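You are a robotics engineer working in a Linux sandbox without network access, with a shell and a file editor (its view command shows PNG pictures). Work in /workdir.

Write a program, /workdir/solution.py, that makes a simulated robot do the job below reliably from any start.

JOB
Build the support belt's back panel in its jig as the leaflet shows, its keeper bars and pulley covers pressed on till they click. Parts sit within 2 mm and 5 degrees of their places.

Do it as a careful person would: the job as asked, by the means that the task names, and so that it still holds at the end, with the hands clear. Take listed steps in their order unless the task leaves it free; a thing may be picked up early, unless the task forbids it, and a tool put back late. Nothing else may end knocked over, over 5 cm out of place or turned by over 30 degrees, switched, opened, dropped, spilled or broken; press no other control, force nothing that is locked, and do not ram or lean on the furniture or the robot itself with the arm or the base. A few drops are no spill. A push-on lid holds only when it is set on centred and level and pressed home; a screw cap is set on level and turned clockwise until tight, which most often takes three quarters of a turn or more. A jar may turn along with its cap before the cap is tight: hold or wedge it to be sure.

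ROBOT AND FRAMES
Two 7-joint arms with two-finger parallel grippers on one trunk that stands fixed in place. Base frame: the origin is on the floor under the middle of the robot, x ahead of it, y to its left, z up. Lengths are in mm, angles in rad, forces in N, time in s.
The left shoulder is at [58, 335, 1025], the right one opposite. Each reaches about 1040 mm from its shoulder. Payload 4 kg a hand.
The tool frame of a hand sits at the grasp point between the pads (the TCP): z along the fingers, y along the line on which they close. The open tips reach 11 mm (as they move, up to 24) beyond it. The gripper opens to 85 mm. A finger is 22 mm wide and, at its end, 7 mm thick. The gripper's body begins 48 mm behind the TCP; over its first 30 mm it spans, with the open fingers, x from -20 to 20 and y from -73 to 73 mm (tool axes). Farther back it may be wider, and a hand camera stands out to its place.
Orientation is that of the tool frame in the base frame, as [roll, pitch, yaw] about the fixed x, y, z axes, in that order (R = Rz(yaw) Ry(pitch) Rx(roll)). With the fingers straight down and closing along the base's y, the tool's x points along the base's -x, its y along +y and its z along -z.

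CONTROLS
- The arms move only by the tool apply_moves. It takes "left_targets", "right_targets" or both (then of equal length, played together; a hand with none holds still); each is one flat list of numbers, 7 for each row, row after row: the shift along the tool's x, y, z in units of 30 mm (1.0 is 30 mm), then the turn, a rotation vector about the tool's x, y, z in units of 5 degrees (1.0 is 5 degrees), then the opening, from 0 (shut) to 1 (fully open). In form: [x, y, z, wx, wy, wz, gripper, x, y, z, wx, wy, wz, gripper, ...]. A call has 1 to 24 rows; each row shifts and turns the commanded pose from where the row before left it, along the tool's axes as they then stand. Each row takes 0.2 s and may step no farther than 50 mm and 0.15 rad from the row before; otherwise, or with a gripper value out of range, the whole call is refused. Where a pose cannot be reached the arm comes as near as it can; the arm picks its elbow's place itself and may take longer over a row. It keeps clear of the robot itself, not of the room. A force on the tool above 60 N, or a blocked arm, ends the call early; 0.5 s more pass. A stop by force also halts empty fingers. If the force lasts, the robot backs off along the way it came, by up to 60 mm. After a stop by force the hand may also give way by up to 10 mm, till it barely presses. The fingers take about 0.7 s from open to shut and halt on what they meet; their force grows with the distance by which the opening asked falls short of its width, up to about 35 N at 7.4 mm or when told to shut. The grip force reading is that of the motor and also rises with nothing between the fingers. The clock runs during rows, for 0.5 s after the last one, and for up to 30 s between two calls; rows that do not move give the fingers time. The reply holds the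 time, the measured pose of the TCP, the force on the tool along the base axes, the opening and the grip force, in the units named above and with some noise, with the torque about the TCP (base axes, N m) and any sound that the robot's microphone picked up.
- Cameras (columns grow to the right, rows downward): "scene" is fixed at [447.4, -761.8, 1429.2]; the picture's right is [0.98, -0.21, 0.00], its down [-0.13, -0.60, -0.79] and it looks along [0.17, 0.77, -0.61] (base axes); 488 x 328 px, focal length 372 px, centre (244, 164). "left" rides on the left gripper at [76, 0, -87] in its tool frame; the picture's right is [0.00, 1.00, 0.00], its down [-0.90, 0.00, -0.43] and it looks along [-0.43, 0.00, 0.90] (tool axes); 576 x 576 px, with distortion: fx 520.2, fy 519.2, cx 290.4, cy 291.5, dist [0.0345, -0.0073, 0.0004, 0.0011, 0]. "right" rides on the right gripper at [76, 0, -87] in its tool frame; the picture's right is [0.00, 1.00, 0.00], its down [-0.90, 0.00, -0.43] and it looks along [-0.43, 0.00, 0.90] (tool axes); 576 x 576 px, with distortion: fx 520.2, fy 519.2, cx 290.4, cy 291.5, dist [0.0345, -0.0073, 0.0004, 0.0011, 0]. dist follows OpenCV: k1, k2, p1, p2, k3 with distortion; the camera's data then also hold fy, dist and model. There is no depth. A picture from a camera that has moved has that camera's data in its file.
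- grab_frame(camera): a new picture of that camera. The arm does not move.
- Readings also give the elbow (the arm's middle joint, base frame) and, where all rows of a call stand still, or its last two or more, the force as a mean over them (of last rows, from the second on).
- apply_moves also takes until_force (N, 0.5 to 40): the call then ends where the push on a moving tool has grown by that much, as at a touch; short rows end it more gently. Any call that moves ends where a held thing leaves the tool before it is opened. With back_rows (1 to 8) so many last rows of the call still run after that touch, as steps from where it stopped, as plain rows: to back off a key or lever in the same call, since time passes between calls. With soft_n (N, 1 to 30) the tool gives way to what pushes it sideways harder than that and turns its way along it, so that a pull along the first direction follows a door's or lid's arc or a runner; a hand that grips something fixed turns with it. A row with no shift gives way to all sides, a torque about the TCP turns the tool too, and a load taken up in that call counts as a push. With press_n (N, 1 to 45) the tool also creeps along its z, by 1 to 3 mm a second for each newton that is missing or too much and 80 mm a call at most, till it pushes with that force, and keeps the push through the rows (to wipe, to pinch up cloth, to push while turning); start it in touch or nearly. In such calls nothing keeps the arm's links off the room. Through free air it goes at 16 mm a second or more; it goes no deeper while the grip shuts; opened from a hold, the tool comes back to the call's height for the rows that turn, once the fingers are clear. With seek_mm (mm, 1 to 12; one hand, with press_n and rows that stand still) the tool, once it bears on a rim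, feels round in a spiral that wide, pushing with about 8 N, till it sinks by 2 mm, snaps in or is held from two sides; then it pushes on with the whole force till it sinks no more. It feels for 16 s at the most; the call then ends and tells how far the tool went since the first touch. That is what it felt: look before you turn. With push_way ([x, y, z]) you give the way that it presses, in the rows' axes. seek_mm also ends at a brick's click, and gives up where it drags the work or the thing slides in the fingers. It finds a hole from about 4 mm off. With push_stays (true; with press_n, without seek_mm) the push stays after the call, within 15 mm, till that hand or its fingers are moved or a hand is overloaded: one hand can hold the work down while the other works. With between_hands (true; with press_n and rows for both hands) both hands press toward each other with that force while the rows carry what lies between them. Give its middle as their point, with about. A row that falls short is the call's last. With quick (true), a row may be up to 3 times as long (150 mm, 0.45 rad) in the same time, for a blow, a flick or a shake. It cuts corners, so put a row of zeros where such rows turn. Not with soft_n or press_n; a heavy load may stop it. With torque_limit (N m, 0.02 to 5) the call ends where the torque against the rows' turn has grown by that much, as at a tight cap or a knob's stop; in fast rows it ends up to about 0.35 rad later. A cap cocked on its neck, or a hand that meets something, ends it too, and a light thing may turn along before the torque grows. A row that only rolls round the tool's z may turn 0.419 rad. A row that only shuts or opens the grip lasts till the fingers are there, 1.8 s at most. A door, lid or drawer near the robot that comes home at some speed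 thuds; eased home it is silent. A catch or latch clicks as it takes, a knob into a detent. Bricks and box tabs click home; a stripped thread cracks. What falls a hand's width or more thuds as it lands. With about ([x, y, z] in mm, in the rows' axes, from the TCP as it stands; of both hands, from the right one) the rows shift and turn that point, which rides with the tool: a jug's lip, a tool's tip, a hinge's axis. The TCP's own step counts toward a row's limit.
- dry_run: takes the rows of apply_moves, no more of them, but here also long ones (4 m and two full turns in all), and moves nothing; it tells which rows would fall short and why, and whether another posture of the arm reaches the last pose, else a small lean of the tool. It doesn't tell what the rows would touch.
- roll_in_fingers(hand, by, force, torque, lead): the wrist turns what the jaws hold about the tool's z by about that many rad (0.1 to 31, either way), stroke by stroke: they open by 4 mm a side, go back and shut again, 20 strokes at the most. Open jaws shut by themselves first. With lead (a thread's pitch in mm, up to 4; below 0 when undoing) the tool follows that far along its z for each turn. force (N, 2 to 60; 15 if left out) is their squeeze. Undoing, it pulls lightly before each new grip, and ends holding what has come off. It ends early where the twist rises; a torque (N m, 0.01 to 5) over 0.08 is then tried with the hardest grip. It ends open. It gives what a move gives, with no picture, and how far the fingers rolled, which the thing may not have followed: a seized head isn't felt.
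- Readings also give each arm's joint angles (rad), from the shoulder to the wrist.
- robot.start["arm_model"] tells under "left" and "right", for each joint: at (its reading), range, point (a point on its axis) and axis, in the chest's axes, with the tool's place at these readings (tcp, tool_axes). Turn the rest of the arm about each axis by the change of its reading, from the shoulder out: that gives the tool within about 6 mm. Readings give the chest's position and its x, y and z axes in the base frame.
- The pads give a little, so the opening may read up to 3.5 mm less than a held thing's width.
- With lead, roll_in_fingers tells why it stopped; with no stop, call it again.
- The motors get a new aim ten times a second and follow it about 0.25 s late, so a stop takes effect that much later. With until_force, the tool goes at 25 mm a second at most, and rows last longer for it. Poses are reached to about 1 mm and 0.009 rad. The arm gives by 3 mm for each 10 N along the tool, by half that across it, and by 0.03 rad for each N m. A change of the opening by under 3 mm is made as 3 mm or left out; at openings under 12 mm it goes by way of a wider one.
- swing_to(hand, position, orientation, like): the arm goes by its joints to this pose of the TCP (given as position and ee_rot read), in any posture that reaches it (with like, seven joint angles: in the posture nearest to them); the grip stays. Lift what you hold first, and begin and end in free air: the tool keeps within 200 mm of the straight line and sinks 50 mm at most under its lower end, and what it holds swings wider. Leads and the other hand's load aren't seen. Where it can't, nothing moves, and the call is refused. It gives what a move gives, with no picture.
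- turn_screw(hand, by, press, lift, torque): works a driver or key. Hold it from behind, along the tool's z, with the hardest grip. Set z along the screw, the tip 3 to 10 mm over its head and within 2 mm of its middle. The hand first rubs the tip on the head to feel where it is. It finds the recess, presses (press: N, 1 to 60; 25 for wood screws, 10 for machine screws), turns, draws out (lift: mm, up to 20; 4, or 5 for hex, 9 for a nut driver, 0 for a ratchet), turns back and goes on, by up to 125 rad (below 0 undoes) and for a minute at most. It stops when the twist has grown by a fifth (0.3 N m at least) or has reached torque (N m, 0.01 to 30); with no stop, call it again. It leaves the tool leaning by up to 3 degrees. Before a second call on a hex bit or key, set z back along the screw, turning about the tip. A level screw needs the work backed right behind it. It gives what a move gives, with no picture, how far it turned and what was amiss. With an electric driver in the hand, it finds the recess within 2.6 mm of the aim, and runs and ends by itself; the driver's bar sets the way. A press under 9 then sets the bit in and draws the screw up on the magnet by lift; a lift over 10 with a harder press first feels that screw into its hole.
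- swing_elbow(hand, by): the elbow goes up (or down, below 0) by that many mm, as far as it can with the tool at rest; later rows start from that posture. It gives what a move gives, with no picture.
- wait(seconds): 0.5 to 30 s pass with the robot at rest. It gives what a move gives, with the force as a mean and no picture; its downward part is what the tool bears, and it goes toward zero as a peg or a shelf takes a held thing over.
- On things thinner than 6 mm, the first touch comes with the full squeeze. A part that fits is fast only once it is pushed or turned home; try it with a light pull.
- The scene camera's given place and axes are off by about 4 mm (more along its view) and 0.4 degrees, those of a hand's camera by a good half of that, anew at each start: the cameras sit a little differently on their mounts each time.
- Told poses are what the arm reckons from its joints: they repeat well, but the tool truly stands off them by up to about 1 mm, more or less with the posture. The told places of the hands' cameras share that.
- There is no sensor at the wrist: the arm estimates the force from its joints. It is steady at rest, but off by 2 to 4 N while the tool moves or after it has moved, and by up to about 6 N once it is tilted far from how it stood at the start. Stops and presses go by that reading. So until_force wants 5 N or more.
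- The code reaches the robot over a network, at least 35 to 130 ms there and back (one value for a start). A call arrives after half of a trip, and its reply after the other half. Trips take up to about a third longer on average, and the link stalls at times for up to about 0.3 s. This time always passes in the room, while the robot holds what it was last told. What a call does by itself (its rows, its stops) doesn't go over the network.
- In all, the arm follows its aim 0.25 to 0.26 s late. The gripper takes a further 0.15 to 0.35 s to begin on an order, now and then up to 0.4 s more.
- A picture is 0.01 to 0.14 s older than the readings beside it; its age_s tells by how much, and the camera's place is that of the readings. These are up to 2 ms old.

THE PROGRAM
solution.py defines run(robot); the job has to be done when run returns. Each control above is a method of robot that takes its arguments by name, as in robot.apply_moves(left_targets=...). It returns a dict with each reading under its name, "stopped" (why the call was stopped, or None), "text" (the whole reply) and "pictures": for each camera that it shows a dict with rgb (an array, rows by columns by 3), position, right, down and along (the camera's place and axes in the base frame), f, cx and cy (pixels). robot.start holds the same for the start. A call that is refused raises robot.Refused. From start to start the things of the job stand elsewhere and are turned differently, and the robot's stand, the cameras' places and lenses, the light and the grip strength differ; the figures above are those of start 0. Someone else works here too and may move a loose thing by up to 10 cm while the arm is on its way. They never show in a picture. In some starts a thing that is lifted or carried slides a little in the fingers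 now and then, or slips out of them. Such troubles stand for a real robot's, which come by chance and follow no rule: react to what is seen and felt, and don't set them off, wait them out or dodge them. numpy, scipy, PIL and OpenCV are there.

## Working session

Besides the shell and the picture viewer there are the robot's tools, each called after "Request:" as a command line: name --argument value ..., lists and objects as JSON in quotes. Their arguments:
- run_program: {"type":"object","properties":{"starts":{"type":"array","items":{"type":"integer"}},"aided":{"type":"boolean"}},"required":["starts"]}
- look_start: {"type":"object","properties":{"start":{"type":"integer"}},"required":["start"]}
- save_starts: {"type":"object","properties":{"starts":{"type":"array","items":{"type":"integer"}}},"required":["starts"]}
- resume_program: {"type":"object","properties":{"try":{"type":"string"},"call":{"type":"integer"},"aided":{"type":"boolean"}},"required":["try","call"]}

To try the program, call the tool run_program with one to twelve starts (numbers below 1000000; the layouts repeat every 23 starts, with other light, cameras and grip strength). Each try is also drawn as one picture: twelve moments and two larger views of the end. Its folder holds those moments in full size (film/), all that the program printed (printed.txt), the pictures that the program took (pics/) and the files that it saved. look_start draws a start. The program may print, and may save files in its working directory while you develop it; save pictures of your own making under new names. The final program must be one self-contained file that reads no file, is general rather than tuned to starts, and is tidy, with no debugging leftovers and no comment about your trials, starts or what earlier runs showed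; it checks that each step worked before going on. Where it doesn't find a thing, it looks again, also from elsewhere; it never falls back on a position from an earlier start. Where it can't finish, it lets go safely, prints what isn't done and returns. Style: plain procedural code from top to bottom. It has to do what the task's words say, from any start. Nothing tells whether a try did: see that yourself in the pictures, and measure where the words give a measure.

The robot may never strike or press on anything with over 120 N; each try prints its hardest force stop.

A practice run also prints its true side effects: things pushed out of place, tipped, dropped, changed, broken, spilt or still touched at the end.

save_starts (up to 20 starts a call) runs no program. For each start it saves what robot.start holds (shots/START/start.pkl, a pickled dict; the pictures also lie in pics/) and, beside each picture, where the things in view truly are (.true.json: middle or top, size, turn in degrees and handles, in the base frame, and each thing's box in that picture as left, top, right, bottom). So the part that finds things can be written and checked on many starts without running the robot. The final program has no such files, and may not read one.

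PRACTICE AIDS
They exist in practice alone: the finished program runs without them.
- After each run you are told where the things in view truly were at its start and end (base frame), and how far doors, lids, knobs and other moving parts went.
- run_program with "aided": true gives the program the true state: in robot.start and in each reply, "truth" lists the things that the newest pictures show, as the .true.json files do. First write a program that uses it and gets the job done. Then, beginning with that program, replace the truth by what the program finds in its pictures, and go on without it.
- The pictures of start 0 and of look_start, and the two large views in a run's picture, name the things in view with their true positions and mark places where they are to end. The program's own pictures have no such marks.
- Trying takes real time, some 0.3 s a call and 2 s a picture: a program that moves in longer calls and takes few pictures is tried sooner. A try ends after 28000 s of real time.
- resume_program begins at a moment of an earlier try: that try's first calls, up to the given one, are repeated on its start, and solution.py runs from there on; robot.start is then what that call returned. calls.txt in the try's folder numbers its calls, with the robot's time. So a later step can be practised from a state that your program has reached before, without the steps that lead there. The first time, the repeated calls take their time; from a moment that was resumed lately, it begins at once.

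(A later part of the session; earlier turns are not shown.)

```bash
cd /workdir; python3 -c "
import json
t=json.load(open('shots/1/pics/000_scene.true.json'))['things']
for k in t:
    if k['name'][:2] in ('ba','pa'): print(k)
from PIL import Image
for c in ('left','right'):
  for j,rng in enumerate((range(0,12),range(12,24))):
    ims=[Image.open(f'shots/{i}/pics/000_{c}.png').resize((460,460),Image.LANCZOS) for i in rng]
    W=Image.new('RGB',(460*4,460*3))
    for i,m in enumerate(ims): W.paste(m,((i%4)*460,(i//4)*460))
    W.save(f'pics/{c}{j}.png')
"
```

```text
{'name': 'back shell', 'centre': [770.0, 5.0, 760.0], 'size': [270.0, 170.0, 21.0], 'yaw': -90.0, 'tilt': 0, 'foot_top_z': [750.0, 771.0], 'box': [253, 133, 323, 210]}
{'name': 'panel jig', 'centre': [770.0, 5.0, 748.0], 'size': [310.0, 210.0, 16.0], 'yaw': -90.0, 'tilt': 0, 'foot_top_z': [740.0, 756.0], 'box': [239, 124, 339, 224]}
```

View /workdir/pics/left1.png

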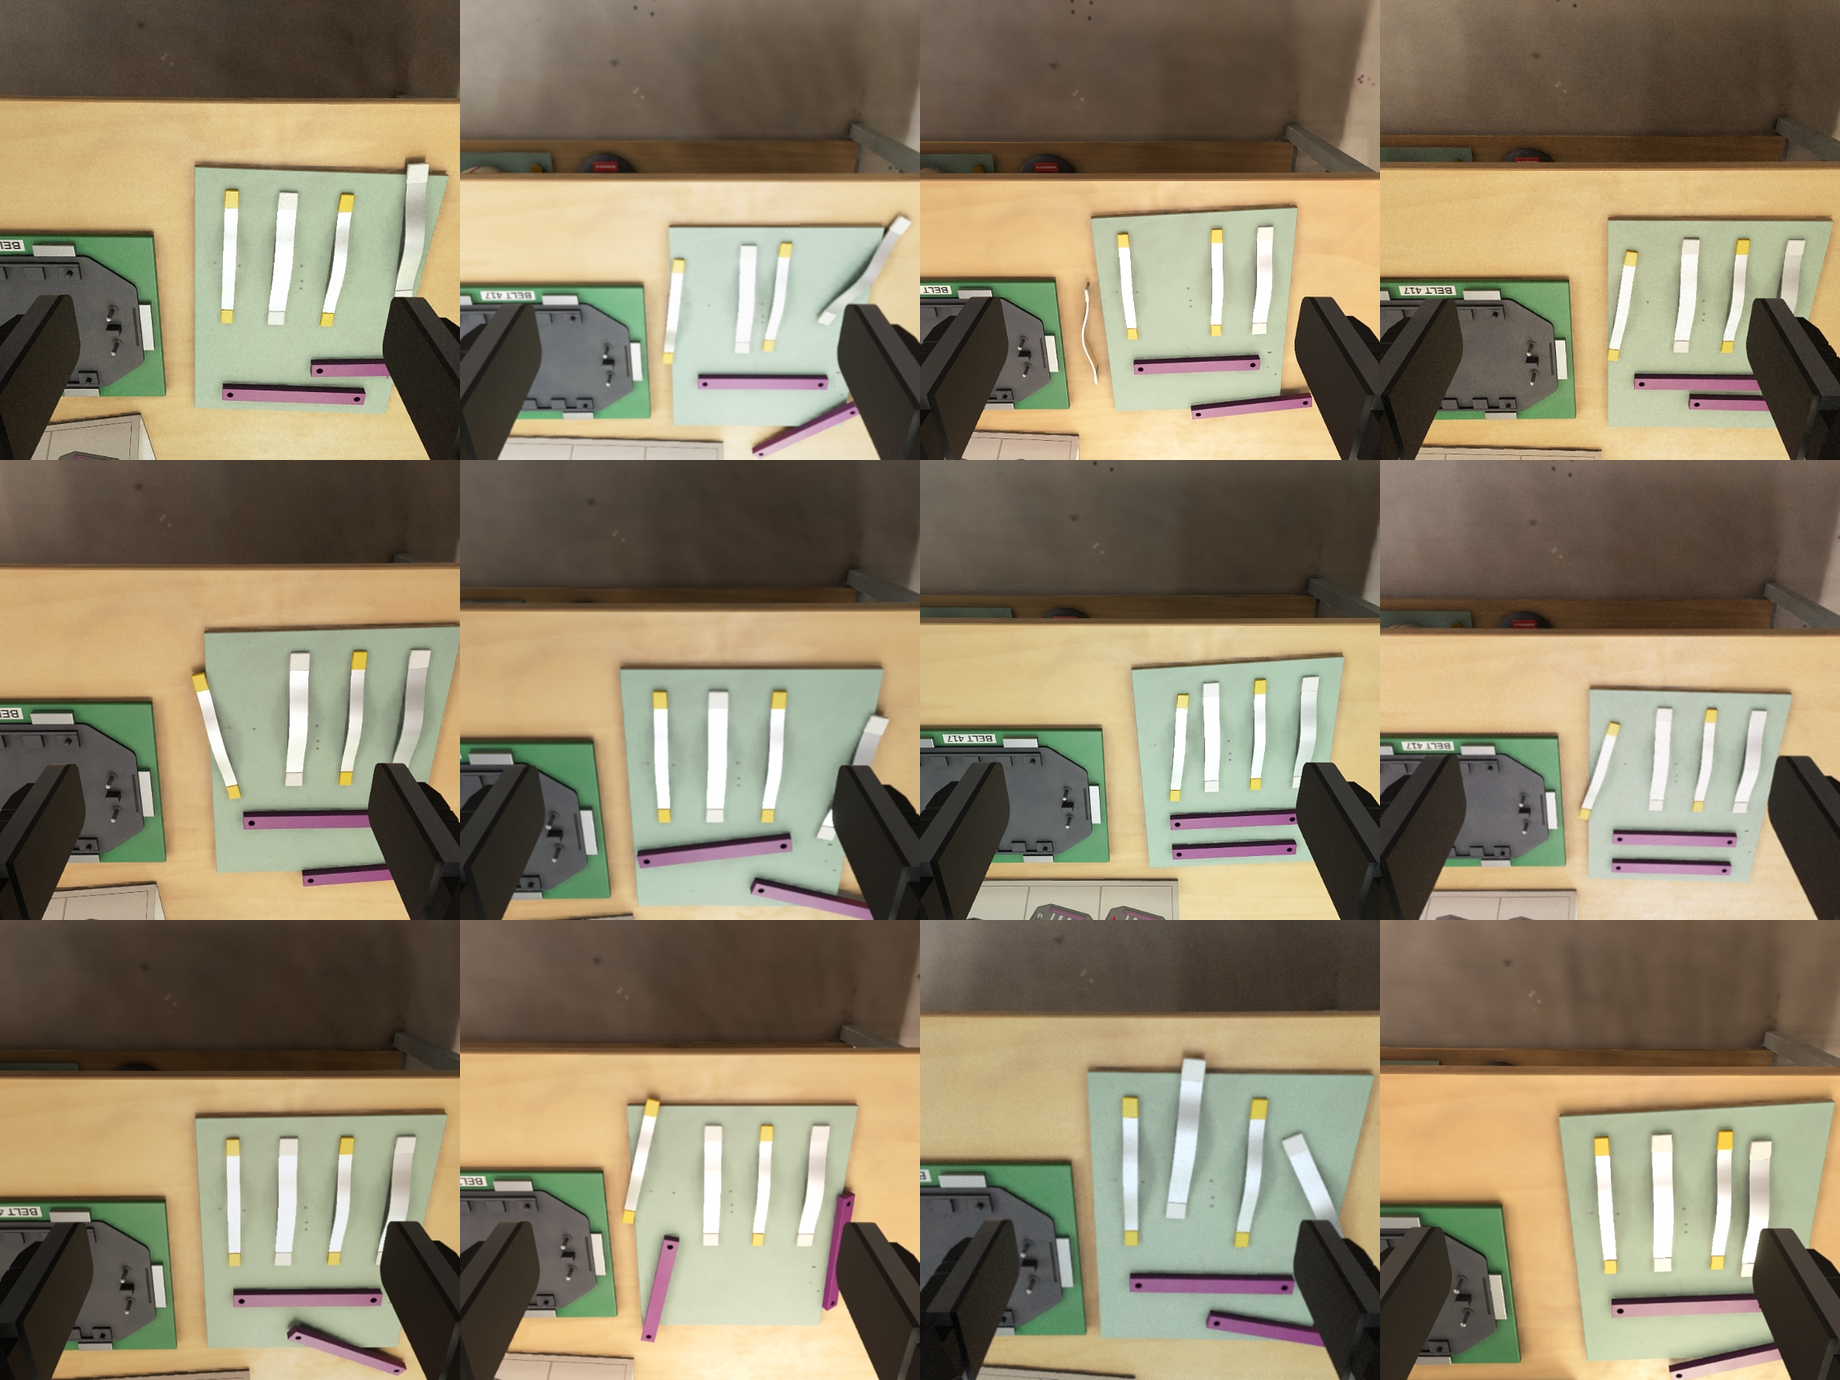

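```bash
mkdir -p /workdir/dev; cd /workdir; cat > solution.py <<'EOF'
import numpy as np, pickle
from scipy.spatial.transform import Rotation as Rot
CAM_P=np.array([76.,0,-87]); 
def pose(r,h): return np.array(r[h+'_position'],float), Rot.from_euler('xyz',r[h+'_ee_rot']).as_matrix()
def down(yaw=0,pitch=0,roll=0):
    return Rot.from_euler('z',yaw,degrees=True).as_matrix()@Rot.from_euler('y',-pitch,degrees=True).as_matrix()@Rot.from_euler('x',roll,degrees=True).as_matrix()@np.diag([-1.,1,-1])
S={}
def move(robot,h,p,R,g=1.0,step=40,**kw):
    p0,R0=pose(S['r'],h)
    rv=Rot.from_matrix(R0.T@R).as_rotvec()
    n=int(max(1,np.ceil(np.linalg.norm(p-p0)/step),np.ceil(np.linalg.norm(rv)/0.14)))
    rows=[];Rc=R0
    for i in range(n):
        rows.append(list(Rc.T@(p-p0)/n/30)+list(np.degrees(rv/n)/5)+[g]); Rc=Rc@Rot.from_rotvec(rv/n).as_matrix()
    for i in range(0,n,24):
        S['r']=robot.apply_moves(**{h+'_targets':[float(v) for r in rows[i:i+24] for v in r]},**kw)
    p1,R1=pose(S['r'],h)
    print('move',h,np.round(p,1),'err',np.round(p1-p,1),np.round(np.degrees(Rot.from_matrix(R1@R.T).as_rotvec()),2),S['r']['stopped'],list(S['r'].get('pictures',{}).keys()),S['r']['clock'])
    return S['r']
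def look(robot,h,target,dist,yaw,pitch,name):
    R=down(yaw,pitch)
    along=R@np.array([-0.43,0,0.903])
    c=np.array(target,float)-along*dist
    move(robot,h,c-R@CAM_P,R)
    move(robot,h,c-R@CAM_P,R)
    r=robot.grab_frame(camera=h)
    S['pics'][name]=r['pictures'][h]
    print(r['text'])
def run(robot):
    S['r']=robot.start; S['pics']={}
    print([m for m in dir(robot) if not m.startswith('_')])
    move(robot,'left',np.array([450,400,1050.]),down())
    print(S['r']['text'])
    look(robot,'right',[940,5,860],400,0,25,'leaf')
    look(robot,'right',[930,70,860],230,0,25,'leafL')
    look(robot,'right',[930,-70,860],230,0,25,'leafR')
    look(robot,'right',[720,5,755],330,0,-10,'jig')
    look(robot,'right',[720,5,755],250,0,0,'jig2')
    look(robot,'right',[720,-95,755],180,0,0,'jigR')
    look(robot,'right',[720,105,755],180,0,0,'jigL')
    look(robot,'right',[660,-50,755],180,0,0,'jigN')
    look(robot,'right',[770,-50,755],180,0,0,'jigF')
    look(robot,'right',[720,-95,755],200,90,20,'jigRside')
    look(robot,'right',[600,-260,755],200,0,25,'pul')
    look(robot,'right',[690,-290,755],200,0,25,'cov')
    move(robot,'right',np.array([450,-300,1050.]),down())
    look(robot,'left',[620,300,755],220,-90,20,'stay')
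    look(robot,'left',[740,345,755],220,0,20,'keep')
    pickle.dump(S['pics'],open('views.pkl','wb'))
EOF
```

```text
(no output)
```

Request:
run_program --starts '[0]' --aided true

```text
start 0: the program ran to its end; ended at 46 s after 44 calls; force stops 0; side effects: none; picture: runs/004_start0/film.png
truly, at the start (base frame, mm): wide stay middle [621.0, 396.0, 755.0], turned -86.0 degrees; wide stay middle [615.0, 310.0, 755.0], turned -87.0 degrees; narrow stay middle [612.0, 364.0, 755.0], turned -87.0 degrees; narrow stay middle [618.0, 258.0, 755.0], turned -87.0 degrees; lace pulley middle [763.0, -177.0, 751.0], turned -161.0 degrees; lace pulley middle [577.0, -254.0, 752.0], turned -136.0 degrees; lace pulley middle [595.0, -308.0, 752.0], turned -139.0 degrees; lace pulley middle [574.0, -183.0, 752.0], turned 64.0 degrees; keeper bar middle [733.0, 345.0, 752.0], turned -87.0 degrees; pulley cover middle [674.0, -248.0, 752.0], turned -79.0 degrees; keeper bar middle [811.0, 409.0, 752.0], turned 109.0 degrees; pulley cover middle [743.0, -334.0, 752.0], turned 145.0 degrees; stay board middle [668.0, 341.0, 744.0], turned -87.0 degrees; pulley board middle [690.0, -280.0, 744.0], turned -90.0 degrees
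truly, at the end (base frame, mm): wide stay middle [621.0, 396.0, 755.0], turned -86.0 degrees; wide stay middle [615.0, 310.0, 755.0], turned -87.0 degrees; narrow stay middle [612.0, 364.0, 755.0], turned -87.0 degrees; narrow stay middle [618.0, 258.0, 755.0], turned -87.0 degrees; lace pulley middle [763.0, -177.0, 751.0], turned -161.0 degrees; lace pulley middle [577.0, -254.0, 752.0], turned -136.0 degrees; lace pulley middle [595.0, -308.0, 752.0], turned -139.0 degrees; lace pulley middle [574.0, -183.0, 752.0], turned 64.0 degrees; keeper bar middle [733.0, 345.0, 752.0], turned -87.0 degrees; pulley cover middle [674.0, -248.0, 752.0], turned -79.0 degrees; keeper bar middle [811.0, 409.0, 752.0], turned 109.0 degrees; pulley cover middle [743.0, -334.0, 752.0], turned 145.0 degrees; stay board middle [668.0, 341.0, 744.0], turned -87.0 degrees; back shell middle [720.0, 5.0, 760.0], turned -90.0 degrees; panel jig middle [720.0, 5.0, 748.0], turned -90.0 degrees; pulley board middle [690.0, -280.0, 744.0], turned -90.0 degrees
 -0.2] [ 0.03 -0.32  0.22] None [] 4.6
taken
move right [858.2  70.  959.7] err [-88.7 -47.9  76.3] [ 0.03 -0.38  0.28] None [] 5.9
move right [858.2  70.  959.7] err [-85.8 -46.5  74. ] [ 0.19 -0.73  0.24] None [] 6.8
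taken
move right [858.2 -70.  959.7] err [-31.1  30.6  23.1] [ 0.08 -0.73  0.19] None [] 9.0
move right [858.2 -70.  959.7] err [-24.4  22.3  16.6] [ 0.29 -0.78  0.34] None [] 9.8
taken
move right [691.7   5.  974.2] err [131.2 -50.4   1.4] [  0.72 -34.01   0.07] None [] 11.3
move right [691.7   5.  974.2] err [126.  -49.4   1.2] [ 8.700e-01 -3.303e+01  1.000e-02] None [] 12.4
taken
move right [688.5   5.  893.8] err [-1.1 -0.2  0.4] [-0.03  0.11  0.09] None [] 14.2
move right [688.5   5.  893.8] err [ 0.   0.3 -1. ] [-0.03 -0.    0.09] None [] 15.0
taken
move right [718.6 -95.  830.5] err [0.  0.  0.6] [-0.21 -0.    0.03] None [] 17.2
move right [718.6 -95.  830.5] err [ 0.  -0.9  0.6] [-0.21  0.   -0.09] None [] 18.7
taken
move right [718.6 105.  830.5] err [  -1.7 -123.3   -0. ] [ 0.15 -0.23 -0.09] None [] 20.2
move right [718.6 105.  830.5] err [-2.800e+00 -1.132e+02 -1.000e-01] [ 0.49 -0.69 -0.09] None [] 21.4
taken
move right [658.6 -50.  830.5] err [-0.3  0.  -1.3] [ 0.03 -0.11 -0.09] None [] 23.8
move right [658.6 -50.  830.5] err [-0.2  0.1 -0. ] [ 0.03 -0.11 -0.09] None [] 24.6
taken
move right [768.6 -50.  830.5] err [-37.7  -1.2   1.2] [-0.09 -0.17  0.09] None [] 27.1
move right [768.6 -50.  830.5] err [-36.9  -1.5   0.5] [ 0.03 -0.29  0.09] None [] 28.2
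taken
move right [ 720.  -136.4  839.5] err [ 7.1 48.1 -5.4] [ -8.79   9.11 -51.12] None [] 31.0
move right [ 720.  -136.4  839.5] err [ 6.6 47.1 -4.3] [ -8.69   9.06 -50.65] None [] 31.8
taken
move right [ 551.4 -260.   835.6] err [ 1.1  1.1 -0.9] [ 0.13 -0.21  0.27] None [] 34.6
move right [ 551.4 -260.   835.6] err [-0.2  0.4 -0.9] [-0.45 -0.1  -0.19] None [] 35.4
taken
move right [ 641.4 -290.   835.6] err [-0.2  0.2 -0. ] [ 0.08  0.19 -0.22] None [] 36.7
move right [ 641.4 -290.   835.6] err [-0.1 -0.5  0.2] [0.08 0.19 0.24] None [] 37.4
taken
move right [ 450. -300. 1050.] err [-1.8  0.  -0.7] [ 0.03 -0.57  0.03] None [] 39.6
move left [620.  355.7 853.6] err [-79.3  19.3  89.8] [ 7.17  7.25 41.29] None [] 42.0
move left [620.  355.7 853.6] err [-78.7  18.1  89.1] [ 7.26  7.17 41.32] None [] 42.7
taken
move left [684.3 345.  853.6] err [ 0.4 -1.   0.3] [ 0.09 -0.11 -0.35] None [] 44.9
move left [684.3 345.  853.6] err [-0.6  0.3 -0.2] [-0.35 -0.11  0.08] None [] 45.6
taken
```

```bash
cd /workdir/runs/004_start0; ls . pics film; cat printed.txt | head -60; cat calls.txt | cut -c1-260 | head -50
```

```text
.:
calls.txt
film
film.png
pics
printed.txt
solution.py
views.pkl

film:
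00_0s.png
01_6s.png
02_6s.png
03_11s.png
04_17s.png
05_24s.png
06_24s.png
07_31s.png
08_37s.png
09_42s.png
10_42s.png
11_46s.png

pics:
000_left.json
000_left.png
000_right.json
000_right.png
000_scene.json
000_scene.png
004_right.json
004_right.png
008_right.json
008_right.png
011_right.json
011_right.png
015_right.json
015_right.png
018_right.json
018_right.png
022_right.json
022_right.png
025_right.json
025_right.png
029_right.json
029_right.png
032_right.json
032_right.png
036_right.json
036_right.png
039_right.json
039_right.png
043_right.json
043_right.png
048_left.json
048_left.png
051_left.json
051_left.png
['Refused', 'start']
move left [ 450.  400. 1050.] err [-0.5  0.1  1. ] [-0.09 -0.11 -0.09] None [] 1.4
clock: 1.4
left_position: [449.5, 400.1, 1051.0]
left_ee_rot: [-3.14, 0.002, 3.14]
left_force: [2.2, 0.2, 0.6]
left_moment: [-0.01, 0.42, -0.14]
left_finger_gap: 85.2
left_grip_force: 0.1
left_joint angles: [-0.826, 0.326, -0.876, 1.574, 0.253, 1.358, 3.067]
left_elbow: [143.1, 431.0, 1425.2]
right_position: [441.9, -127.5, 1085.4]
right_ee_rot: [-3.141, 0.0, 3.14]
right_force: [-1.3, -0.7, -0.2]
right_moment: [0.0, -0.28, 0.02]
right_finger_gap: 85.2
right_grip_force: 0.0
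right_joint angles: [0.094, 0.342, -0.569, 1.372, 0.182, 1.48, 2.487]
right_elbow: [198.1, -323.0, 1422.0]
left joints allow a turn about the tool's z of: [0.873, -6.283]
chest position: [0.1, -0.2, 1024.8]
chest axes: [[1.0, 0.0, 0.0], [0.0, 1.0, 0.0], [0.0, 0.0, 1.0]]
move right [ 737.1    5.  1067.9] err [-0.1  1.   1.2] [ 0.03  0.42 -0.19] None [] 3.7
move right [ 737.1    5.  1067.9] err [-0.4 -1.2 -0.2] [ 0.03 -0.32  0.22] None [] 4.6
taken
move right [858.2  70.  959.7] err [-88.7 -47.9  76.3] [ 0.03 -0.38  0.28] None [] 5.9
move right [858.2  70.  959.7] err [-85.8 -46.5  74. ] [ 0.19 -0.73  0.24] None [] 6.8
taken
move right [858.2 -70.  959.7] err [-31.1  30.6  23.1] [ 0.08 -0.73  0.19] None [] 9.0
move right [858.2 -70.  959.7] err [-24.4  22.3  16.6] [ 0.29 -0.78  0.34] None [] 9.8
taken
move right [691.7   5.  974.2] err [131.2 -50.4   1.4] [  0.72 -34.01   0.07] None [] 11.3
move right [691.7   5.  974.2] err [126.  -49.4   1.2] [ 8.700e-01 -3.303e+01  1.000e-02] None [] 12.4
taken
move right [688.5   5.  893.8] err [-1.1 -0.2  0.4] [-0.03  0.11  0.09] None [] 14.2
move right [688.5   5.  893.8] err [ 0.   0.3 -1. ] [-0.03 -0.    0.09] None [] 15.0
taken
move right [718.6 -95.  830.5] err [0.  0.  0.6] [-0.21 -0.    0.03] None [] 17.2
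move right [718.6 -95.  830.5] err [ 0.  -0.9  0.6] [-0.21  0.   -0.09] None [] 18.7
taken
move right [718.6 105.  830.5] err [  -1.7 -123.3   -0. ] [ 0.15 -0.23 -0.09] None [] 20.2
move right [718.6 105.  830.5] err [-2.800e+00 -1.132e+02 -1.000e-01] [ 0.49 -0.69 -0.09] None [] 21.4
taken
move right [658.6 -50.  830.5] err [-0.3  0.  -1.3] [ 0.03 -0.11 -0.09] None [] 23.8
move right [658.6 -50.  830.5] err [-0.2  0.1 -0. ] [ 0.03 -0.11 -0.09] None [] 24.6
taken
move right [768.6 -50.  830.5] err [-37.7  -1.2   1.2] [-0.09 -0.17  0.09] None [] 27.1
move right [768.6 -50.  830.5] err [-36.9  -1.5   0.5] [ 0.03 -0.29  0.09] None [] 28.2
taken
move right [ 720.  -136.4  839.5] err [ 7.1 48.1 -5.4] [ -8.79   9.11 -51.12] None [] 31.0
move right [ 720.  -136.4  839.5] err [ 6.6 47.1 -4.3] [ -8.69   9.06 -50.65] None [] 31.8
taken
move right [ 551.4 -260.   835.6] err [ 1.1  1.1 -0.9] [ 0.13 -0.21  0.27] None [] 34.6
move right [ 551.4 -260.   835.6] err [-0.2  0.4 -0.9] [-0.45 -0.1  -0.19] None [] 35.4
taken
move right [ 641.4 -290.   835.6] err [-0.2  0.2 -0. ] [ 0.08  0.19 -0.22] None [] 36.7
move right [ 641.4 -290.   835.6] err [-0.1 -0.5  0.2] [0.08 0.19 0.24] None [] 37.4
taken
move right [ 450. -300. 1050.] err [-1.8  0.  -0.7] [ 0.03 -0.57  0.03] None [] 39.6
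move left [620.  355.7 853.6] err [-79.3  19.3  89.8] [ 7.17  7.25 41.29] None [] 42.0
1 1.4 s apply_moves
2 3.7 s apply_moves
3 4.6 s apply_moves
4 4.6 s grab_frame
5 5.9 s apply_moves
6 6.8 s apply_moves
7 6.9 s grab_frame
8 9.0 s apply_moves
9 9.8 s apply_moves
10 9.8 s grab_frame
11 11.3 s apply_moves
12 12.4 s apply_moves
13 12.4 s grab_frame
14 14.2 s apply_moves
15 15.0 s apply_moves
16 15.0 s grab_frame
17 17.2 s apply_moves
18 18.7 s apply_moves
19 18.7 s grab_frame
20 20.2 s apply_moves
21 21.4 s apply_moves
22 21.4 s grab_frame
23 23.8 s apply_moves
24 24.6 s apply_moves
25 24.7 s grab_frame
26 27.1 s apply_moves
27 28.2 s apply_moves
28 28.2 s grab_frame
29 31.0 s apply_moves
30 31.8 s apply_moves
31 31.8 s grab_frame
32 34.6 s apply_moves
33 35.4 s apply_moves
34 35.4 s grab_frame
35 36.7 s apply_moves
36 37.4 s apply_moves
37 37.5 s grab_frame
38 39.6 s apply_moves
39 42.0 s apply_moves
40 42.7 s apply_moves
41 42.8 s grab_frame
42 44.9 s apply_moves
43 45.6 s apply_moves
44 45.6 s grab_frame
```

View /workdir/runs/004_start0/film.png

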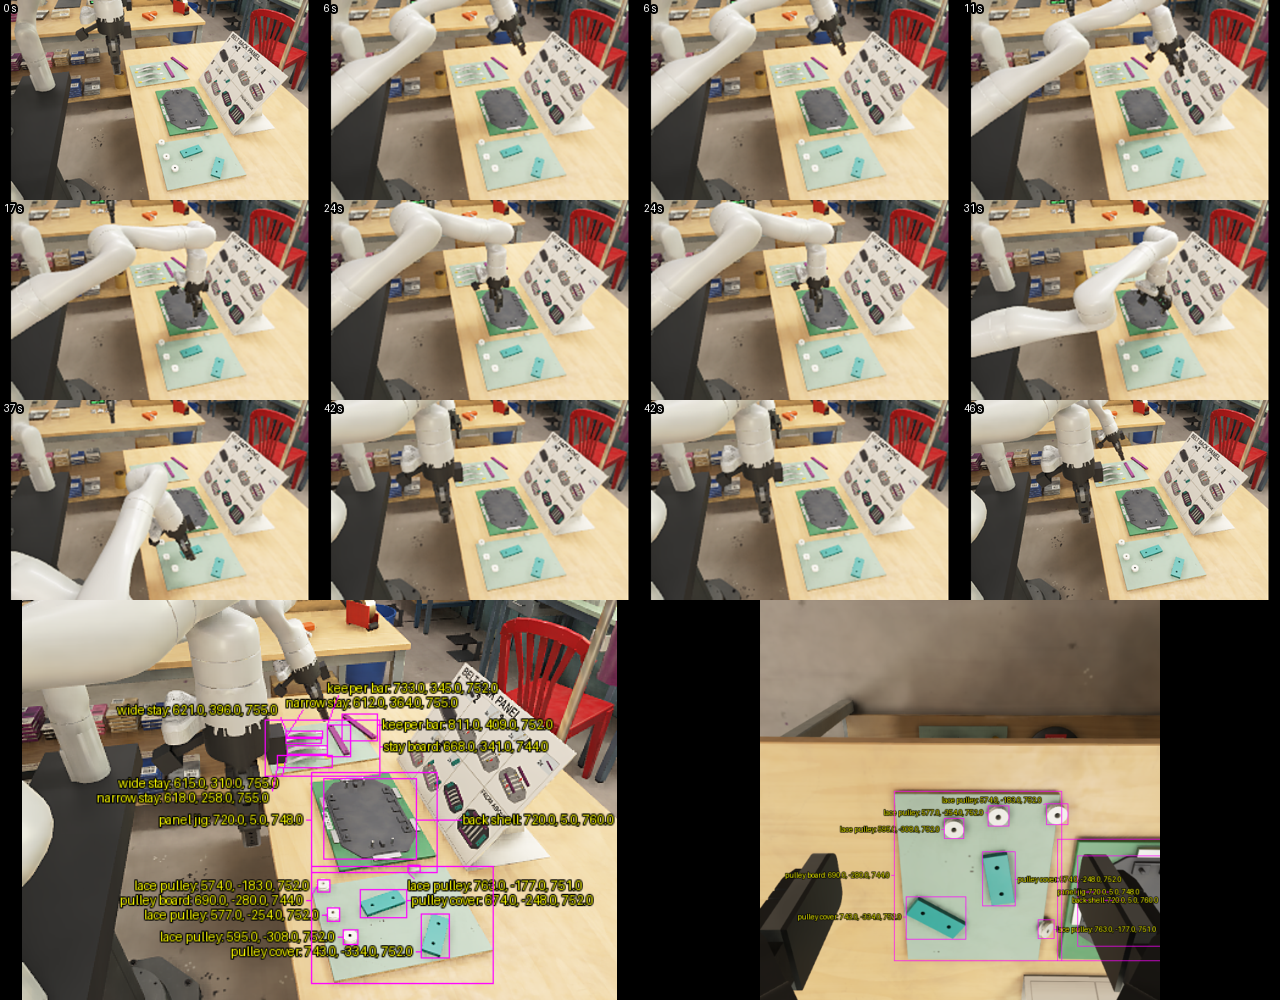

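```bash
cd /workdir; python3 -c "
import pickle
from PIL import Image
P=pickle.load(open('runs/004_start0/views.pkl','rb'))
for k,p in P.items():
    Image.fromarray(p['rgb']).rotate(180).resize((1152,1152),Image.LANCZOS).save(f'pics/v_{k}.png')
"
```

```text
(no output)
```

View /workdir/pics/v_leafL.png

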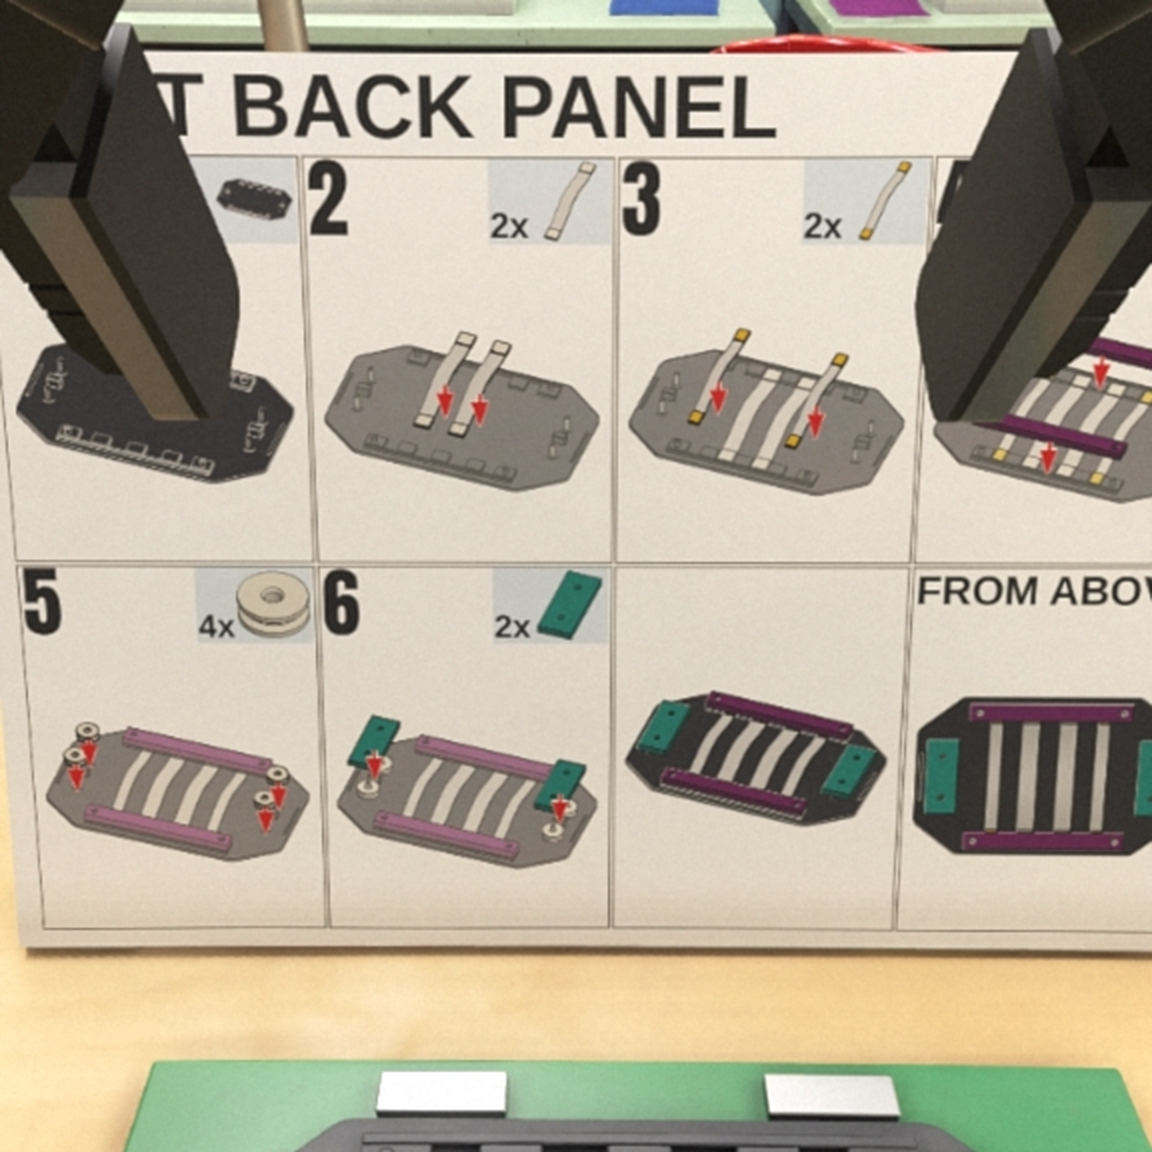

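View /workdir/pics/v_leaf.png

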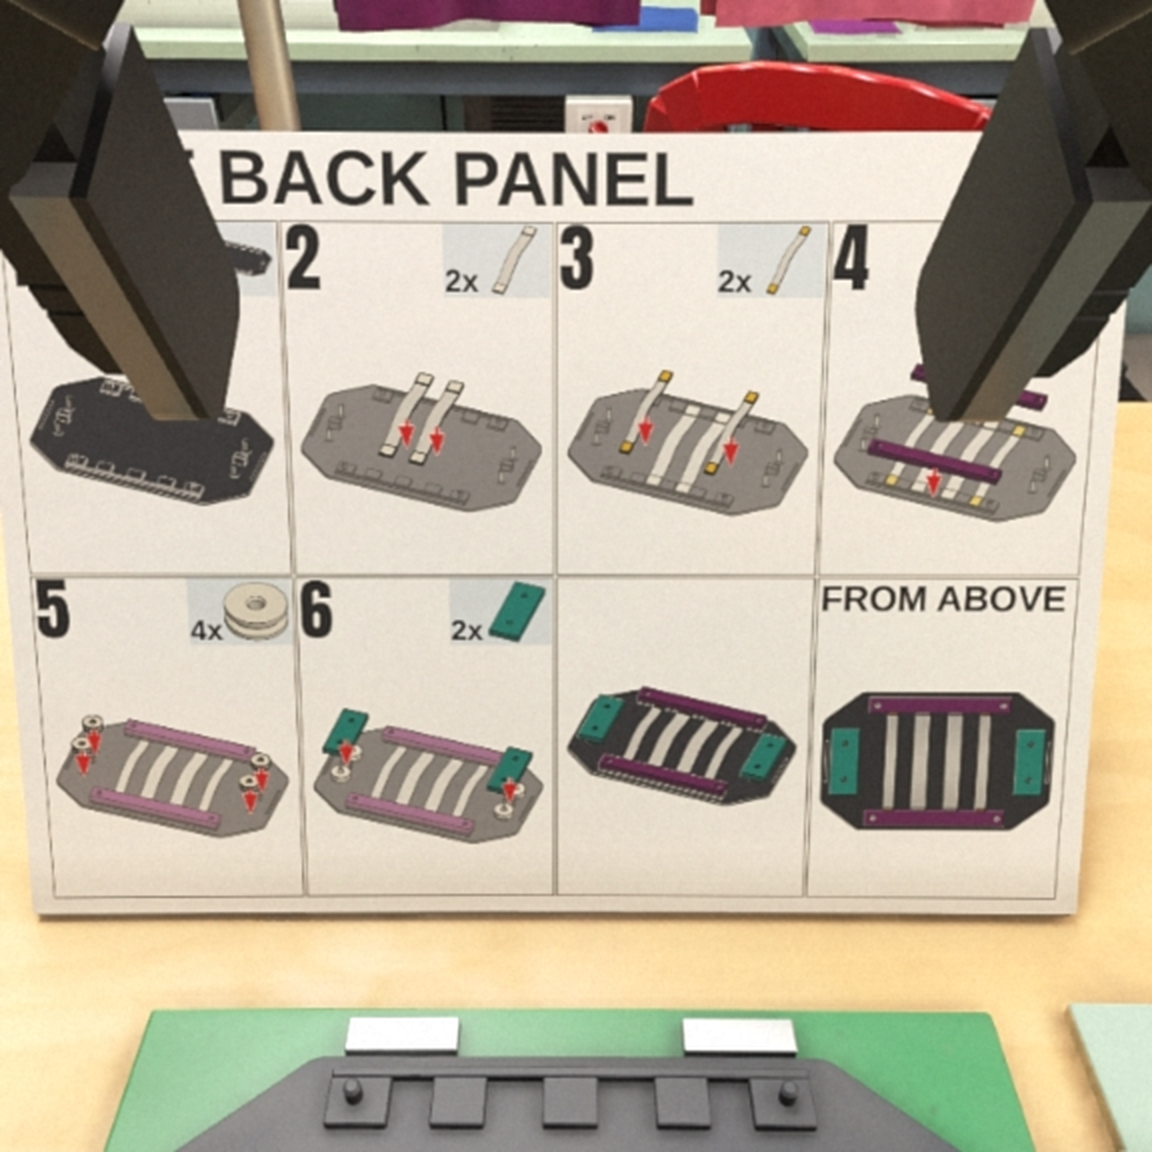

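View /workdir/pics/v_jig2.png

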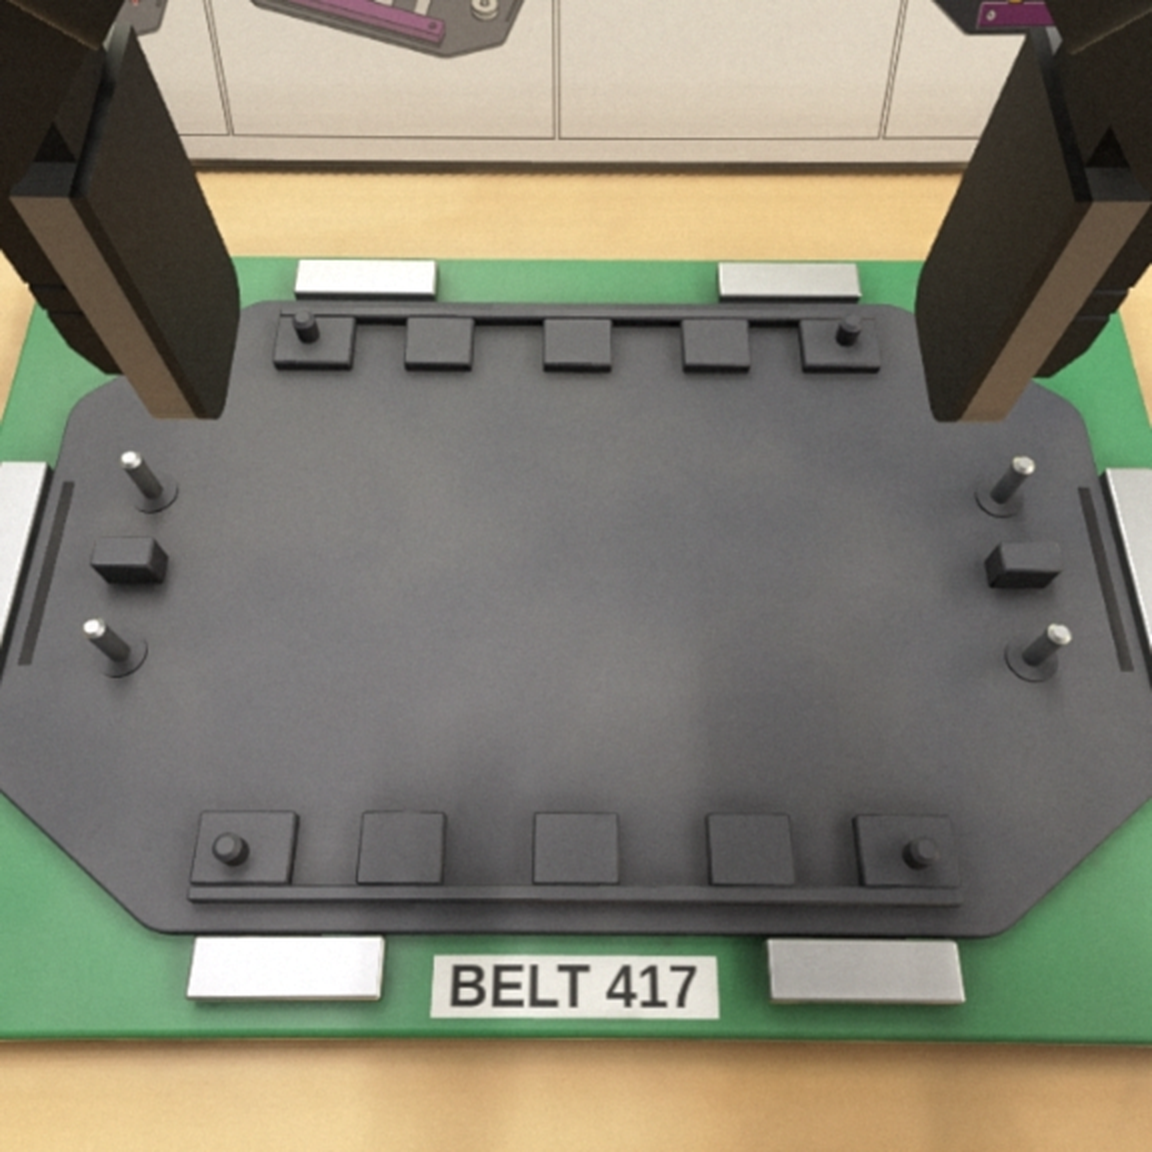

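```bash
cd /workdir; python3 -c "
from PIL import Image
W=Image.new('RGB',(1800,1800))
for i,k in enumerate(['jigR','jigRside','jigN','jigF']): W.paste(Image.open(f'pics/v_{k}.png').resize((900,900),Image.LANCZOS),((i%2)*900,(i//2)*900))
W.save('pics/a.png')
for i,k in enumerate(['pul','cov','stay','keep']): W.paste(Image.open(f'pics/v_{k}.png').resize((900,900),Image.LANCZOS),((i%2)*900,(i//2)*900))
W.save('pics/b.png')
"
```

```text
(no output)
```

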